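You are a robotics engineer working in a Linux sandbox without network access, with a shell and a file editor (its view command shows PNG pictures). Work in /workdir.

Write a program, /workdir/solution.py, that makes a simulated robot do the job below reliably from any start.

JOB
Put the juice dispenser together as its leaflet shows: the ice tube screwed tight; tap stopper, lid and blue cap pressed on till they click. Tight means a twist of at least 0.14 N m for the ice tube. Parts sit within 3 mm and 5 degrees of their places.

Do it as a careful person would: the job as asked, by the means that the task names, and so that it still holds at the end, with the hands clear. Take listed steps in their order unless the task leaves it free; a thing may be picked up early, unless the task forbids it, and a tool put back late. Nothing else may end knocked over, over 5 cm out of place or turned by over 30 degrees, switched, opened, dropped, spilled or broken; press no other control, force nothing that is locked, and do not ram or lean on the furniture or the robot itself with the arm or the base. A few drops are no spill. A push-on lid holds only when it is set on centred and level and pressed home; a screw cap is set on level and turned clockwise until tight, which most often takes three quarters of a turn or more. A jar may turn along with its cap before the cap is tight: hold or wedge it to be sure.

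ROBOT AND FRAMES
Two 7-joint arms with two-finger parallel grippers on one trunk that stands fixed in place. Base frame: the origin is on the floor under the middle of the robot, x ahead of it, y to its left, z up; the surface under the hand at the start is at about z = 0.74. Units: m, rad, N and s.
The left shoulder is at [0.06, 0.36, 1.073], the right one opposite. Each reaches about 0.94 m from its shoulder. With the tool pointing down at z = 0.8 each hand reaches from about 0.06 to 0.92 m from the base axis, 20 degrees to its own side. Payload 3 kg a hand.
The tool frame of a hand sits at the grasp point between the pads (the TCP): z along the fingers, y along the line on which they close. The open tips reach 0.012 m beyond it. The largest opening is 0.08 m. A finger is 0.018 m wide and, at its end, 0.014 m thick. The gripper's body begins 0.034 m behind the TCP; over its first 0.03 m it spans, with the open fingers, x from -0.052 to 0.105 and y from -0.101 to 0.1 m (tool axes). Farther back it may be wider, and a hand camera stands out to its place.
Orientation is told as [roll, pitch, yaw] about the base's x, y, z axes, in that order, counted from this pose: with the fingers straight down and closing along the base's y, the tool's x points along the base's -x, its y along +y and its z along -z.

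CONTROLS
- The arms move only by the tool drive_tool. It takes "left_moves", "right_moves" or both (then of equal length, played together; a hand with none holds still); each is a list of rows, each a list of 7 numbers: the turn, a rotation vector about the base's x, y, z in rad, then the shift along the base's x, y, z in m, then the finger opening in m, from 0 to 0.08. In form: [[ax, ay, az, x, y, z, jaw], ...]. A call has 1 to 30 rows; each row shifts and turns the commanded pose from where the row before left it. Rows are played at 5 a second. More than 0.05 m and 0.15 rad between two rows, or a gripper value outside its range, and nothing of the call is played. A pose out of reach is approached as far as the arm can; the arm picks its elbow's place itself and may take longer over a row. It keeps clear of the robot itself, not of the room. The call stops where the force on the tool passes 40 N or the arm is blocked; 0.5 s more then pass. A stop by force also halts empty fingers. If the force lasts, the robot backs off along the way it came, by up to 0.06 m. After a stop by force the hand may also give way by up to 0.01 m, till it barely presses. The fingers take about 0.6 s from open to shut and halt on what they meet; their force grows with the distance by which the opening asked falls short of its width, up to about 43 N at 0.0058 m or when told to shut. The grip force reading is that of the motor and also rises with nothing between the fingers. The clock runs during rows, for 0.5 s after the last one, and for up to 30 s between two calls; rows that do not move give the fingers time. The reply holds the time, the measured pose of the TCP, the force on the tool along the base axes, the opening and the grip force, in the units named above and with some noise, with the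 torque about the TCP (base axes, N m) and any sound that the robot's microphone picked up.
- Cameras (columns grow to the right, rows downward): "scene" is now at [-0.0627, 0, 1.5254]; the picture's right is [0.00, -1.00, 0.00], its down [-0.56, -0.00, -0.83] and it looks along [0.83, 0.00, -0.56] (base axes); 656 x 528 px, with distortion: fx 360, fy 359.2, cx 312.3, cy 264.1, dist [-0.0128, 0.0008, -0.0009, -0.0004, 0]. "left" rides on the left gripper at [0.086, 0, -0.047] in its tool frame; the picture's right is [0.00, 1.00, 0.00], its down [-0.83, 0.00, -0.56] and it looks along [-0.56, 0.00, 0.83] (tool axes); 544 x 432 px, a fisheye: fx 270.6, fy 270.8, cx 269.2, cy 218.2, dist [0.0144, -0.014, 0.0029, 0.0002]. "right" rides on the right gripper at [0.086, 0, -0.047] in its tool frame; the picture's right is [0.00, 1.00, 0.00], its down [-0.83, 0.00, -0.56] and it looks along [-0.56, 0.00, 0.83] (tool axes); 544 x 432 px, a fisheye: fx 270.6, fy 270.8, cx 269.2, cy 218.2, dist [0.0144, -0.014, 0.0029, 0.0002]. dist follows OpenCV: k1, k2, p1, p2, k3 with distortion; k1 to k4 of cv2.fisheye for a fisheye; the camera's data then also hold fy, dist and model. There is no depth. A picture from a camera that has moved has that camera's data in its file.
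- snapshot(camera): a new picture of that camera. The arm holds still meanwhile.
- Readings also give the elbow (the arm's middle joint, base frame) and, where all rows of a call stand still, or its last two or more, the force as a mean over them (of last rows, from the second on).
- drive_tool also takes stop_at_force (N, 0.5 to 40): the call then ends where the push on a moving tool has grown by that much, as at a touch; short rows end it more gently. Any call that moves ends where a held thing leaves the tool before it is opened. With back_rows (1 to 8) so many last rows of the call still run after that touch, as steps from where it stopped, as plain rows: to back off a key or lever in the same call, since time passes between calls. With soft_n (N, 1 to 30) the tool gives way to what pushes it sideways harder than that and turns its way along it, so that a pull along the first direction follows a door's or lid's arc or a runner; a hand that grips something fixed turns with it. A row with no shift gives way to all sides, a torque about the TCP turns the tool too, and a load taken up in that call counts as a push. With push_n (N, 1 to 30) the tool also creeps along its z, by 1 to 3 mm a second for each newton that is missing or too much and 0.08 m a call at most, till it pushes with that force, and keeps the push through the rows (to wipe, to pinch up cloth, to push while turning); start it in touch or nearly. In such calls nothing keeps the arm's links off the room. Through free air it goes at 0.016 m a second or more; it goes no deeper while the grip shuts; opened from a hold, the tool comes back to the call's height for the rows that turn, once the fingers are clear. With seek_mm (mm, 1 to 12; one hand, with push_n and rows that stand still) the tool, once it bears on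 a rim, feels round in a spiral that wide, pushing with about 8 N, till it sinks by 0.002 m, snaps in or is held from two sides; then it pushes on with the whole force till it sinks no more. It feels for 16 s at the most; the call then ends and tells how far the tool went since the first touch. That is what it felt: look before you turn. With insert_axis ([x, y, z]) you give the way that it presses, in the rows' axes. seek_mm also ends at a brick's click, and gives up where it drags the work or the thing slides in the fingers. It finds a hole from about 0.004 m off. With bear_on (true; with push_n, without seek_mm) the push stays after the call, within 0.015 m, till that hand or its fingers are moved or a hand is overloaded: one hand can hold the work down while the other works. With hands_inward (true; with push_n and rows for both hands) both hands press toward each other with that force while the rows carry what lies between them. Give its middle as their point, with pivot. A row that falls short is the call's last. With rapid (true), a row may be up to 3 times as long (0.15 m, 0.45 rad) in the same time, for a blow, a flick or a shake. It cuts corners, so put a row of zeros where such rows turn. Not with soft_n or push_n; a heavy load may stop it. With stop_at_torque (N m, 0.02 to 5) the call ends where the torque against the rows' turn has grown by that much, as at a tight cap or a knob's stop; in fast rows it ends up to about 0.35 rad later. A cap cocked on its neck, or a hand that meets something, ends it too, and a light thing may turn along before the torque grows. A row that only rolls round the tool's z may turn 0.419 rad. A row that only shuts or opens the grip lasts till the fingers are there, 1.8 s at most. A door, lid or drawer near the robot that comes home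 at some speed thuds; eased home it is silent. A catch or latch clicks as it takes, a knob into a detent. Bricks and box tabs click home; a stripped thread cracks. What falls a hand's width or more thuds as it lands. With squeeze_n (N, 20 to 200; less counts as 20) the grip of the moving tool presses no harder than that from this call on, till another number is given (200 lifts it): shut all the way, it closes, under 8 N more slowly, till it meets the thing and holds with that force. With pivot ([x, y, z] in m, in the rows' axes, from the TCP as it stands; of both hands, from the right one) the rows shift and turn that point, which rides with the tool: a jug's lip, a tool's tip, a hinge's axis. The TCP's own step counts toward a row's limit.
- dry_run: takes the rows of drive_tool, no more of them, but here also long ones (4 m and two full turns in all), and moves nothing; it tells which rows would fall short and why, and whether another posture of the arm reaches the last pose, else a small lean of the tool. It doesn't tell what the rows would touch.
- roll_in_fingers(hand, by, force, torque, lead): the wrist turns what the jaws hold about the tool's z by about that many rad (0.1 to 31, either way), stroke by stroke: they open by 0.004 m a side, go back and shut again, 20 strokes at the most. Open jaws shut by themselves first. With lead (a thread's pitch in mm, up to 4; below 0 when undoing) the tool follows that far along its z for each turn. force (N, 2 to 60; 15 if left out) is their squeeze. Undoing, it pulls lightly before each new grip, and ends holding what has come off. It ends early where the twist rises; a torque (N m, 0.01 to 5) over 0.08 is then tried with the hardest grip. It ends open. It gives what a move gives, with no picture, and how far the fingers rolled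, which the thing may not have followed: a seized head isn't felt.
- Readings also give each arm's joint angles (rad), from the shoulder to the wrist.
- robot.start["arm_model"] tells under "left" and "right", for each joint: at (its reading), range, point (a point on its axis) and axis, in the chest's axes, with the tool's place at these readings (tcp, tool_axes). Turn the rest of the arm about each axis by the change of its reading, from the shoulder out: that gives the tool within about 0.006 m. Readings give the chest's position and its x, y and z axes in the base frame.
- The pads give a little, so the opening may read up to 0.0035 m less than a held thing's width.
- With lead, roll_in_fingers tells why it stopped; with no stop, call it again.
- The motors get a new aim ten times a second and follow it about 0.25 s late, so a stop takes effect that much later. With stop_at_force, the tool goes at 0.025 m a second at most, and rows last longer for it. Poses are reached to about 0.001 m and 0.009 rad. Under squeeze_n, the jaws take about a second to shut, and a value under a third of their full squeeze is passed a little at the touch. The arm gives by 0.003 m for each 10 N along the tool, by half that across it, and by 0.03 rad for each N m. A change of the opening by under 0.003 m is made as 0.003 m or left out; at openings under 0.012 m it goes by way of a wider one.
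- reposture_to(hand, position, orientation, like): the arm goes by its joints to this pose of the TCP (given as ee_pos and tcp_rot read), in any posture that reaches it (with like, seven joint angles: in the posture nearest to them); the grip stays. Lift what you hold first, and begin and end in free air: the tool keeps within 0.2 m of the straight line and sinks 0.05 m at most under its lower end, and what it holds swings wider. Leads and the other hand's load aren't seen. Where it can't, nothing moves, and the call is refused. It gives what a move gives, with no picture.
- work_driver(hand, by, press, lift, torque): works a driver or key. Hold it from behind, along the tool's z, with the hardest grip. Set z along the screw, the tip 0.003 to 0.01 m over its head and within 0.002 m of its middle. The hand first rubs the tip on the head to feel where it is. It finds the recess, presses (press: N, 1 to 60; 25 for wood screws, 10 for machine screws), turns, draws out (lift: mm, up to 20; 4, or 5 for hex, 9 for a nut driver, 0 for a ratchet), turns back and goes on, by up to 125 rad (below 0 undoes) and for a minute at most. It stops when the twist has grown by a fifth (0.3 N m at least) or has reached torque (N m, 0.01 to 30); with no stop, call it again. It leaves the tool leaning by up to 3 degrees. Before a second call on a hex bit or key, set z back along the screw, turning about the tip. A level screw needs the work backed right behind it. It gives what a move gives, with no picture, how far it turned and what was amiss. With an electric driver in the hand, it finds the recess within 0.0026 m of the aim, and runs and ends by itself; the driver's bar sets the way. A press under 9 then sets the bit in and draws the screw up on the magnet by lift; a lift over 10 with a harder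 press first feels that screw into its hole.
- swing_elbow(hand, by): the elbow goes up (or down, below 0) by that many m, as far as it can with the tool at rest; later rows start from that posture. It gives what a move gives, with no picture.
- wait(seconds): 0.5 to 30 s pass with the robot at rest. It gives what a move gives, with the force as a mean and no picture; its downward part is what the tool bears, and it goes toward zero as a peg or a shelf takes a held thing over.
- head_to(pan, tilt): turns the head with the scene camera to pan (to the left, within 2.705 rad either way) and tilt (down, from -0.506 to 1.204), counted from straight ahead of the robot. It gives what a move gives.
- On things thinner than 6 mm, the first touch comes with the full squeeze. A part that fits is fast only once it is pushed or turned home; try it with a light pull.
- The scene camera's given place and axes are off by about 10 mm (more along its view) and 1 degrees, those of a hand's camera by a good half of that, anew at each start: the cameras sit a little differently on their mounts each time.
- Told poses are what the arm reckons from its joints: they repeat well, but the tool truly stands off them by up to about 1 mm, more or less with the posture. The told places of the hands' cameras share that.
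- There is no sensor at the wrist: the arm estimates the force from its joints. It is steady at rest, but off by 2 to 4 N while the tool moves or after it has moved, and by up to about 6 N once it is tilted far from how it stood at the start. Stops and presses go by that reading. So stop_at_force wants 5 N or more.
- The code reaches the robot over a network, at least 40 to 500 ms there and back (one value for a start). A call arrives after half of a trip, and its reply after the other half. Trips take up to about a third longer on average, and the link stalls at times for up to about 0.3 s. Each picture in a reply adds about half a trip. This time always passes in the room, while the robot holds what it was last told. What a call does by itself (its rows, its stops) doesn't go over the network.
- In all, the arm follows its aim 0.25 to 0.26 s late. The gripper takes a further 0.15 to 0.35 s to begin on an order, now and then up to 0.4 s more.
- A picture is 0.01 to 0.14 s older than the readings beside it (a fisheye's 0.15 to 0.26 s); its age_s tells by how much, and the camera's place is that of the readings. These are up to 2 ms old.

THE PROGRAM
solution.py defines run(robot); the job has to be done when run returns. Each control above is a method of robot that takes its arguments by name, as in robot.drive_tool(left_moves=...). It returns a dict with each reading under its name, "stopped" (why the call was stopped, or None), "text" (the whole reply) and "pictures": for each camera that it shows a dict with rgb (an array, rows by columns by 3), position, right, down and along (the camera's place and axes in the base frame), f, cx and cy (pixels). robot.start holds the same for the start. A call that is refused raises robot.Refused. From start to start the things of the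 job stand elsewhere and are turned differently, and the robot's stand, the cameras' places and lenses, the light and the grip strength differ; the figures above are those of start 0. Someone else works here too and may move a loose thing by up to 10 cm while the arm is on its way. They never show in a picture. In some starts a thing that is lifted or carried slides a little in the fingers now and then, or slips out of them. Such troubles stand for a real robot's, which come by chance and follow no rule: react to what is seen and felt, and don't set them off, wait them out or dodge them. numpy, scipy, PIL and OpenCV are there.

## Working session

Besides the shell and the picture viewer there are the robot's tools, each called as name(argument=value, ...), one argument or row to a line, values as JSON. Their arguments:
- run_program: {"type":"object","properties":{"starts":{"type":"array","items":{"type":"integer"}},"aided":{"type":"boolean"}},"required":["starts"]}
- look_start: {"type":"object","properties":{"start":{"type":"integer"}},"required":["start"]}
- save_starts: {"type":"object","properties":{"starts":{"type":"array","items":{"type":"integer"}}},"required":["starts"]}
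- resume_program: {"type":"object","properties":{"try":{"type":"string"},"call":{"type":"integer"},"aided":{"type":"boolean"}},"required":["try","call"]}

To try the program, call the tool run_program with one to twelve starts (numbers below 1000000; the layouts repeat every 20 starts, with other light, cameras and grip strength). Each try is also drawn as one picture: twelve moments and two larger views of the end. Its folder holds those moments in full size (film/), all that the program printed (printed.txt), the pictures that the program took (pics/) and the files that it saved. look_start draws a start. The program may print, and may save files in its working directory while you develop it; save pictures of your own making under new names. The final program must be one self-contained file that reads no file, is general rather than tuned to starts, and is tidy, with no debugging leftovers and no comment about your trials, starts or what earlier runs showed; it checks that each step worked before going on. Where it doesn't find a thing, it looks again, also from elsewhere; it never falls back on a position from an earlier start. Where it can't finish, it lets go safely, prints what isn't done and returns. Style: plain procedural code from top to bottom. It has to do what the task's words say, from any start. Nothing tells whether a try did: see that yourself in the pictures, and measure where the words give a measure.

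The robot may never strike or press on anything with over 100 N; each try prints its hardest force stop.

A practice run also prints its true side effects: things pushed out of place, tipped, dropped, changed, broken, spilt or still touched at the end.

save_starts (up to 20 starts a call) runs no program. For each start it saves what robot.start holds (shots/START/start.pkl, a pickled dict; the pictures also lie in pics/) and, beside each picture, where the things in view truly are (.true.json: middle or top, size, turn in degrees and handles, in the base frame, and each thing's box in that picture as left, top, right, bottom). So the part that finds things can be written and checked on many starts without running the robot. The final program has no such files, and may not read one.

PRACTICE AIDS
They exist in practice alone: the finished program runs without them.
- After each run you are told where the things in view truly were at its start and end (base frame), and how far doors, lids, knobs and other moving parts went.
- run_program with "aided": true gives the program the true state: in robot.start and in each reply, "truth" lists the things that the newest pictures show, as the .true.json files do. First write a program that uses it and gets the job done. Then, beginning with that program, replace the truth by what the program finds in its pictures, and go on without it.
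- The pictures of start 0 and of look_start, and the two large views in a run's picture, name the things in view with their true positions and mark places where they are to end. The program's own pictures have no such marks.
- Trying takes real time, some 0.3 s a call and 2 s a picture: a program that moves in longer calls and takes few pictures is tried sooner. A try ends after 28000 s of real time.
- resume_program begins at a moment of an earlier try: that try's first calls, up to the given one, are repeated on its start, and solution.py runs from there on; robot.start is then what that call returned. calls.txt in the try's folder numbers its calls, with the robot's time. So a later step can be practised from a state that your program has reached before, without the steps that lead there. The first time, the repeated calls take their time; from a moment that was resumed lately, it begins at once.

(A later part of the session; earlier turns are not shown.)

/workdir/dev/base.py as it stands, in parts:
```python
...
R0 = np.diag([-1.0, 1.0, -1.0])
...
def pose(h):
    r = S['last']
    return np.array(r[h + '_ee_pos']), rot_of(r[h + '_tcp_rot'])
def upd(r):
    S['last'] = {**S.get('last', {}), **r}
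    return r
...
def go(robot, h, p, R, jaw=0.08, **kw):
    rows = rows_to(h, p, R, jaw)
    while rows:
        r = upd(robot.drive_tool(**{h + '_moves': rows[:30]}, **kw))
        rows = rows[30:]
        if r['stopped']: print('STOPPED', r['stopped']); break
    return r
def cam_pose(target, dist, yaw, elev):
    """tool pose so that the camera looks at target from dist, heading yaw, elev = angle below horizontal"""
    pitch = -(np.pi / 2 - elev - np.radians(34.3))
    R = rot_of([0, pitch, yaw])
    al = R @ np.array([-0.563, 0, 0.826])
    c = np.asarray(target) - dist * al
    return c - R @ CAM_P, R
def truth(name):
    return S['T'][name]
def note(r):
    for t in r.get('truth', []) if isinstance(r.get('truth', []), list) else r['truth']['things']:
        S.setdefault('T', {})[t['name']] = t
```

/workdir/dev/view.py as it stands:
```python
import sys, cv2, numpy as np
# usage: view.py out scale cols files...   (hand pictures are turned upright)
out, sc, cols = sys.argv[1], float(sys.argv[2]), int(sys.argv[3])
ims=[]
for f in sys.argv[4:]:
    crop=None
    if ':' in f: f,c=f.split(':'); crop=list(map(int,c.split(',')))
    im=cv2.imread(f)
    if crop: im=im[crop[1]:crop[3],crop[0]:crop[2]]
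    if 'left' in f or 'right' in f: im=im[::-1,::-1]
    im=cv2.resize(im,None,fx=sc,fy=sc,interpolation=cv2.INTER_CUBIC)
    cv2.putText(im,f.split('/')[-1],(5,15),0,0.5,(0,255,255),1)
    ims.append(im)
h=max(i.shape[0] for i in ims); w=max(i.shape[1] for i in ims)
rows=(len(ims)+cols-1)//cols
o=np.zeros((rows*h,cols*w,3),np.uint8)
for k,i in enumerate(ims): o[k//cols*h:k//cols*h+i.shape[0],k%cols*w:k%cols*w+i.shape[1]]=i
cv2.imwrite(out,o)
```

View /workdir/dev/a.png

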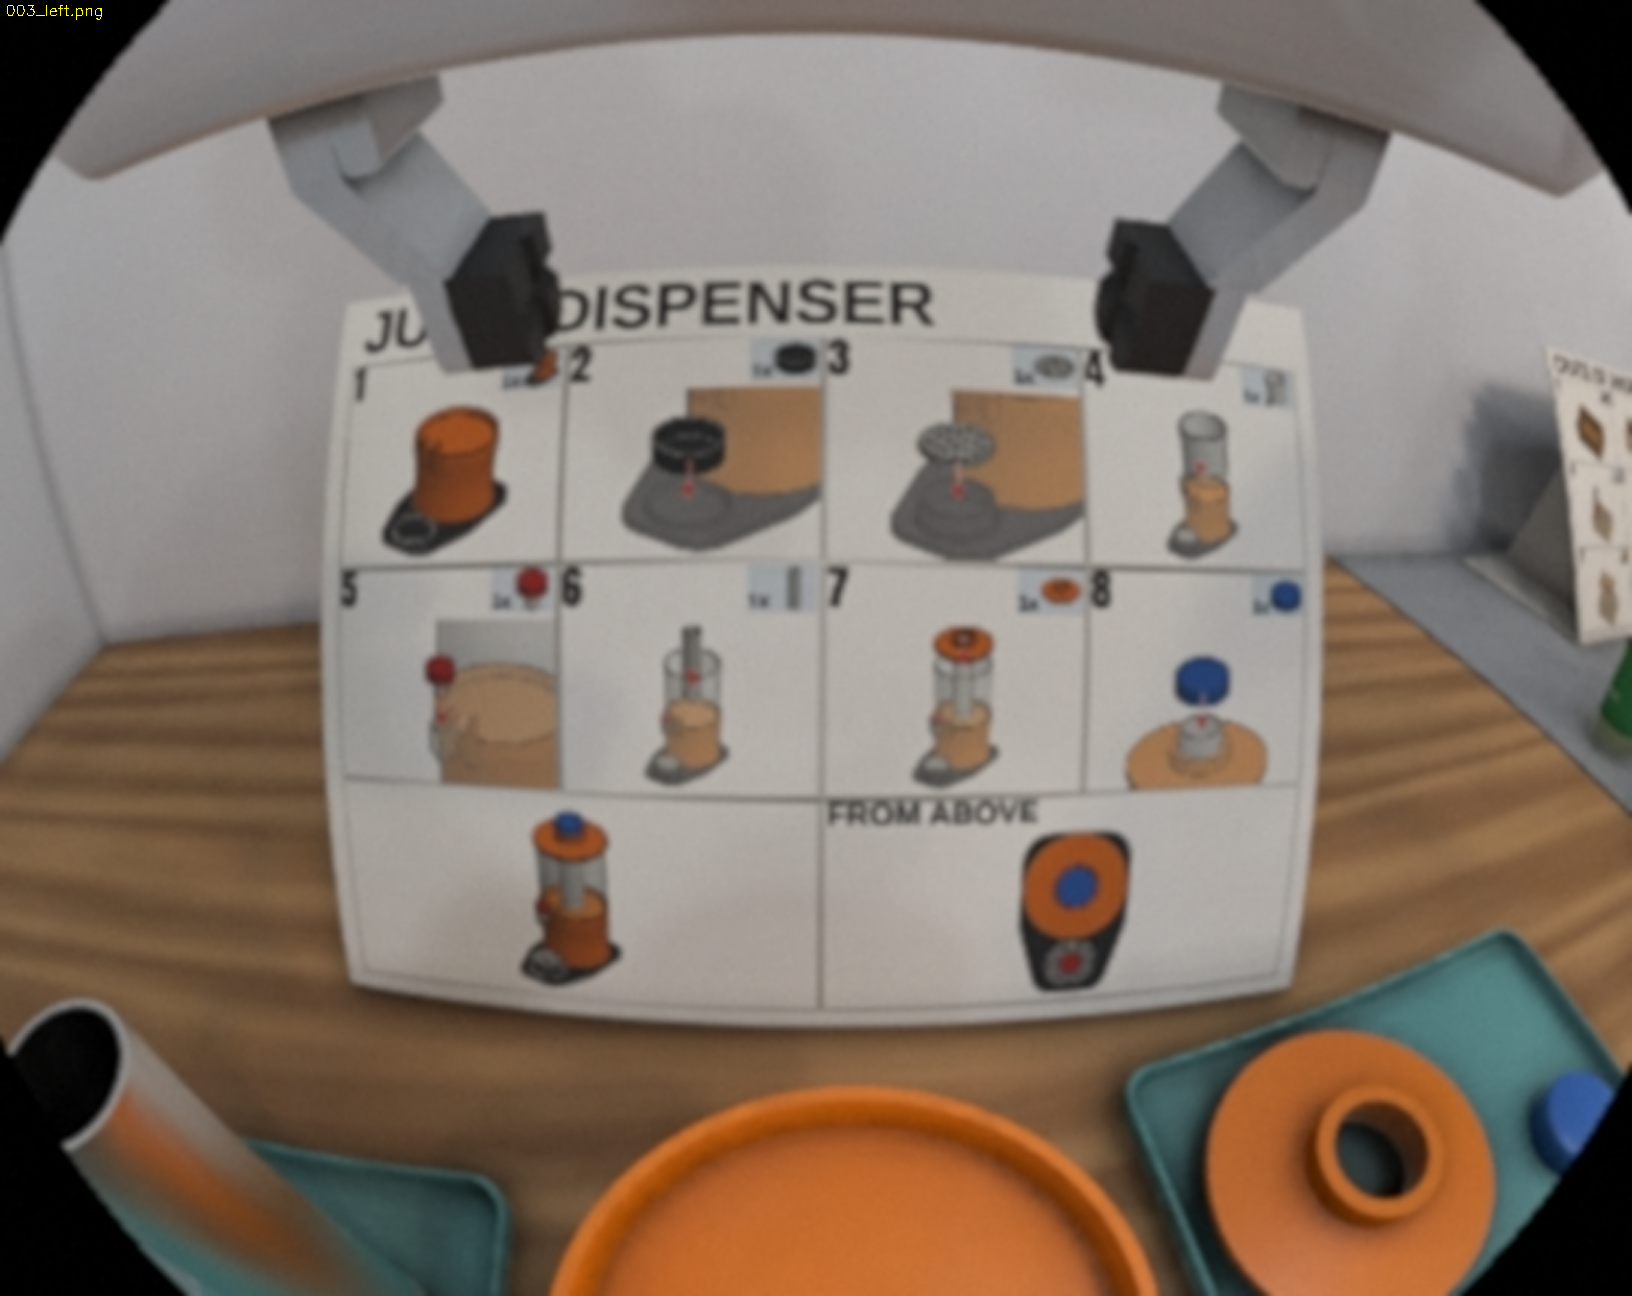

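View /workdir/dev/b.png

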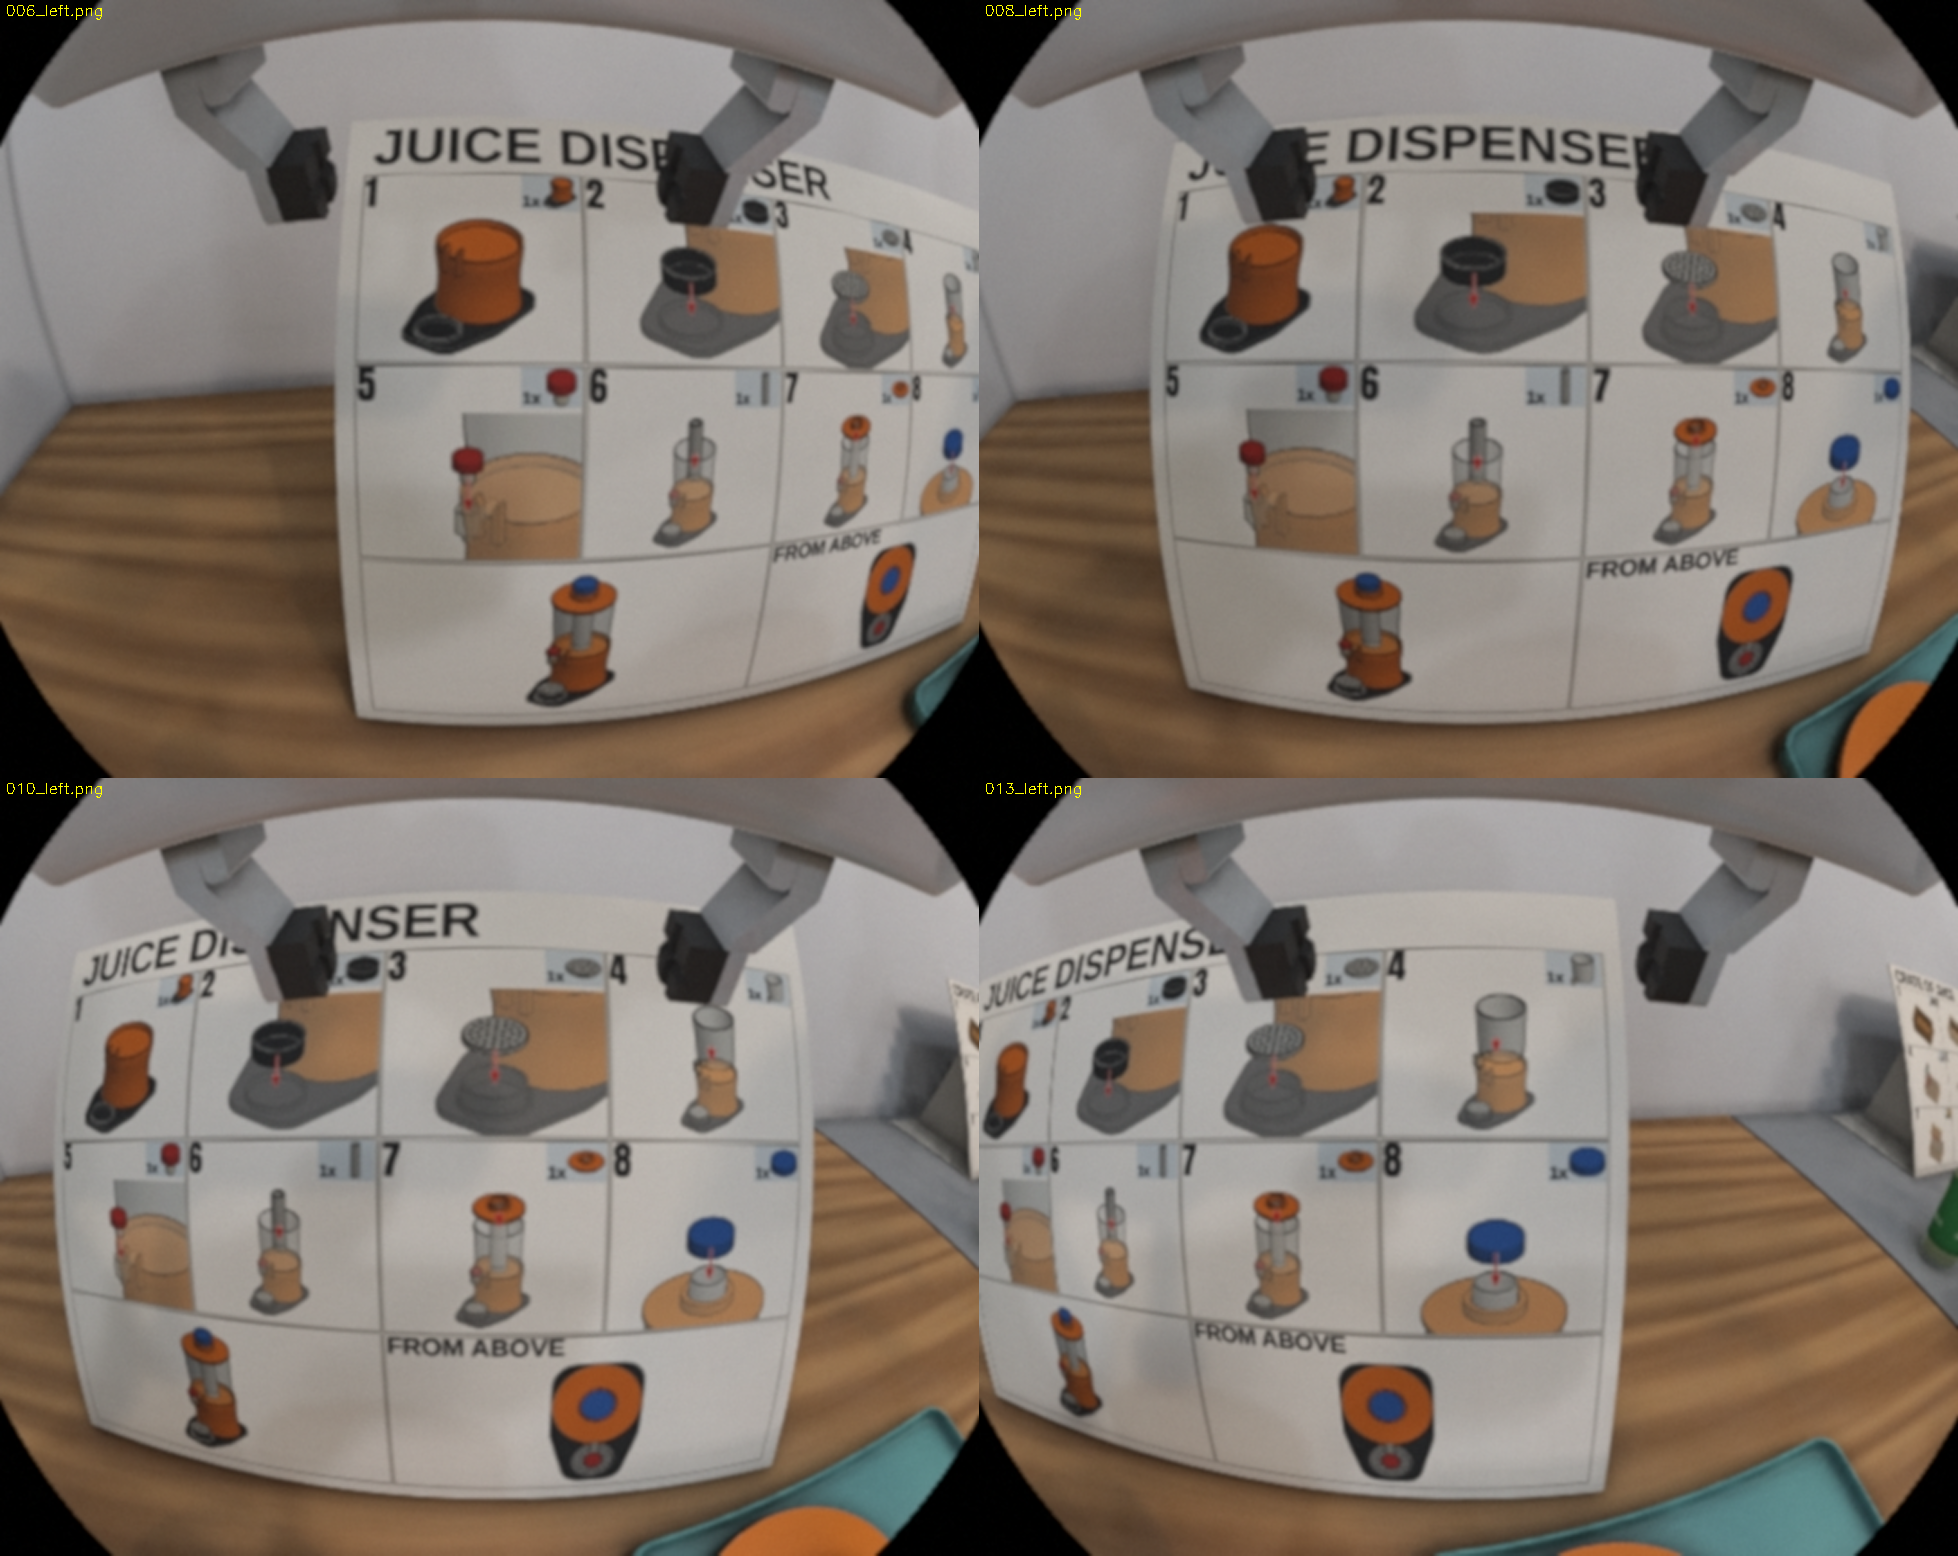

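```bash
cd /workdir; cat dev/base.py > solution.py; cat >> solution.py <<'E'
def run(robot):
    upd(robot.start); note(robot.start)
    def look(h,t,d,yaw,el):
        p,R=cam_pose(t,d,np.radians(yaw),np.radians(el))
        r=go(robot,h,p,R); r=go(robot,h,p,R); robot.wait(seconds=0.5)
        print(h,t,d,yaw,el,p.round(3),r[h+'_ee_pos'])
        robot.snapshot(camera=h)
    def up(h):
        p,R=pose(h); go(robot,h,[p[0],p[1],1.02],R)
    st=np.array(truth('dispenser stand')['centre']); tk=np.array(truth('dispenser tank')['centre']); tb=np.array(truth('ice tube')['centre'])
    cup=np.array(truth('drip cup')['centre']); gr=np.array(truth('drip grid')['centre']); sp=np.array(truth('tap stopper')['centre']); lid=np.array(truth('dispenser lid')['centre']); cap=np.array(truth('ice tube cap')['centre'])
    look('left',st+[0,0,0.05],0.22,0,88)
    look('left',st+[-0.04,0,0.05],0.16,0,60)
    look('left',st+[-0.04,0,0.03],0.2,0,35)
    look('left',st+[-0.07,0,-0.05],0.16,0,45)
    up('left')
    look('left',tk+[0,0,0.05],0.2,0,88)
    look('left',tk+[0,0,0.0],0.2,0,65)
    look('left',tk+[-0.06,0,-0.05],0.16,0,40)
    up('left')
    look('left',tb+[0,0,0.02],0.2,0,60)
    look('left',tb+[0,0,-0.02],0.2,0,35)
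    up('left')
    go(robot,'left',[0.45,0.5,1.1],R0)
    look('right',sp,0.25,0,88)
    look('right',(cup+gr)/2,0.14,0,70)
    look('right',(cup+gr)/2,0.14,0,35)
    look('right',sp,0.14,0,40)
    look('right',lid,0.15,0,40)
    look('right',cap,0.14,0,40)
    up('right')
E
```

```text
(no output)
```

run_program(
  starts=[3],
  aided=true,
)

```text
start 3: the program ran to its end; ended at 77 s after 65 calls; force stops 0; side effects: none; picture: runs/004_start3/film.png
truly, at the start (base frame, m): dispenser stand middle [0.58, 0.116, 0.808], turned -90.0 degrees; drip cup middle [0.447, -0.052, 0.754], turned -85.0 degrees; drip grid middle [0.457, -0.146, 0.773], turned -85.0 degrees; dispenser tank middle [0.552, 0.469, 0.811], turned -88.0 degrees; tap stopper middle [0.522, -0.106, 0.759], turned -85.0 degrees; ice tube middle [0.618, 0.351, 0.828], turned -88.0 degrees; dispenser lid middle [0.606, -0.055, 0.759], turned -85.0 degrees; ice tube cap middle [0.579, -0.181, 0.753], turned -85.0 degrees; dispenser parts tray middle [0.542, -0.109, 0.754], turned -85.0 degrees; dispenser tank tray middle [0.531, 0.428, 0.747], turned -88.0 degrees; dispenser leaflet middle [0.849, 0.141, 0.873], turned -81.0 degrees
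truly, at the end (base frame, m): dispenser stand middle [0.58, 0.116, 0.808], turned -90.0 degrees; drip cup middle [0.447, -0.052, 0.754], turned -85.0 degrees; drip grid middle [0.457, -0.146, 0.773], turned -85.0 degrees; dispenser tank middle [0.552, 0.469, 0.811], turned -88.0 degrees; tap stopper middle [0.522, -0.106, 0.759], turned -85.0 degrees; ice tube middle [0.618, 0.351, 0.828], turned -88.0 degrees; dispenser lid middle [0.606, -0.055, 0.759], turned -85.0 degrees; ice tube cap middle [0.579, -0.181, 0.753], turned -85.0 degrees; dispenser parts tray middle [0.542, -0.109, 0.754], turned -85.0 degrees; dispenser tank tray middle [0.531, 0.428, 0.747], turned -88.0 degrees; ripe mango bottle middle [0.635, -0.51, 0.814], turned -40.0 degrees
left [0.58  0.116 0.858] 0.22 0 88 [0.62  0.116 0.992] [0.6208, 0.116, 0.9923]
left [0.54  0.116 0.858] 0.16 0 60 [0.542 0.116 0.943] [0.5416, 0.1154, 0.9426]
left [0.54  0.116 0.838] 0.2 0 35 [0.473 0.116 0.939] [0.4735, 0.1164, 0.9395]
left [0.51  0.116 0.758] 0.16 0 45 [0.49  0.116 0.841] [0.4899, 0.116, 0.8406]
left [0.552 0.469 0.861] 0.2 0 88 [0.593 0.469 0.975] [0.593, 0.4688, 0.9742]
left [0.552 0.469 0.811] 0.2 0 65 [0.545 0.469 0.932] [0.545, 0.4681, 0.9316]
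left [0.492 0.469 0.761] 0.16 0 40 [0.465 0.469 0.842] [0.4647, 0.4685, 0.8413]
left [0.618 0.351 0.848] 0.2 0 60 [0.6   0.351 0.968] [0.6, 0.3509, 0.9677]
left [0.618 0.351 0.808] 0.2 0 35 [0.551 0.351 0.909] [0.551, 0.3507, 0.9093]
right [ 0.522 -0.106  0.759] 0.25 0 88 [ 0.561 -0.106  0.923] [0.5616, -0.1076, 0.9231]
right [ 0.452  -0.099   0.7635] 0.14 0 70 [ 0.476 -0.099  0.828] [0.4753, -0.099, 0.8274]
right [ 0.452  -0.099   0.7635] 0.14 0 35 [ 0.434 -0.099  0.83 ] [0.435, -0.0985, 0.8301]
right [ 0.522 -0.106  0.759] 0.14 0 40 [ 0.51  -0.106  0.827] [0.5109, -0.1067, 0.8264]
right [ 0.606 -0.055  0.759] 0.15 0 40 [ 0.587 -0.055  0.833] [0.5862, -0.0553, 0.833]
right [ 0.579 -0.181  0.753] 0.14 0 40 [ 0.567 -0.181  0.821] [0.5671, -0.1803, 0.8215]
```

```bash
cd /workdir; P=runs/004_start3/pics; ls $P/*.png; F=($(ls $P/*.png | grep -v 000_)); python3 dev/view.py dev/a.png 1.8 2 ${F[@]:0:4};  python3 dev/view.py dev/b.png 1.8 2 ${F[@]:4:4}; python3 dev/view.py dev/c.png 1.8 2 ${F[@]:8:4}; python3 dev/view.py dev/d.png 1.8 2 ${F[@]:12:4}
```

```text
runs/004_start3/pics/000_left.png
runs/004_start3/pics/000_right.png
runs/004_start3/pics/000_scene.png
runs/004_start3/pics/004_left.png
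runs/004_start3/pics/009_left.png
runs/004_start3/pics/014_left.png
runs/004_start3/pics/019_left.png
runs/004_start3/pics/025_left.png
runs/004_start3/pics/030_left.png
runs/004_start3/pics/034_left.png
runs/004_start3/pics/041_left.png
runs/004_start3/pics/046_left.png
runs/004_start3/pics/053_right.png
runs/004_start3/pics/058_right.png
runs/004_start3/pics/063_right.png
runs/004_start3/pics/067_right.png
runs/004_start3/pics/072_right.png
runs/004_start3/pics/077_right.png
```

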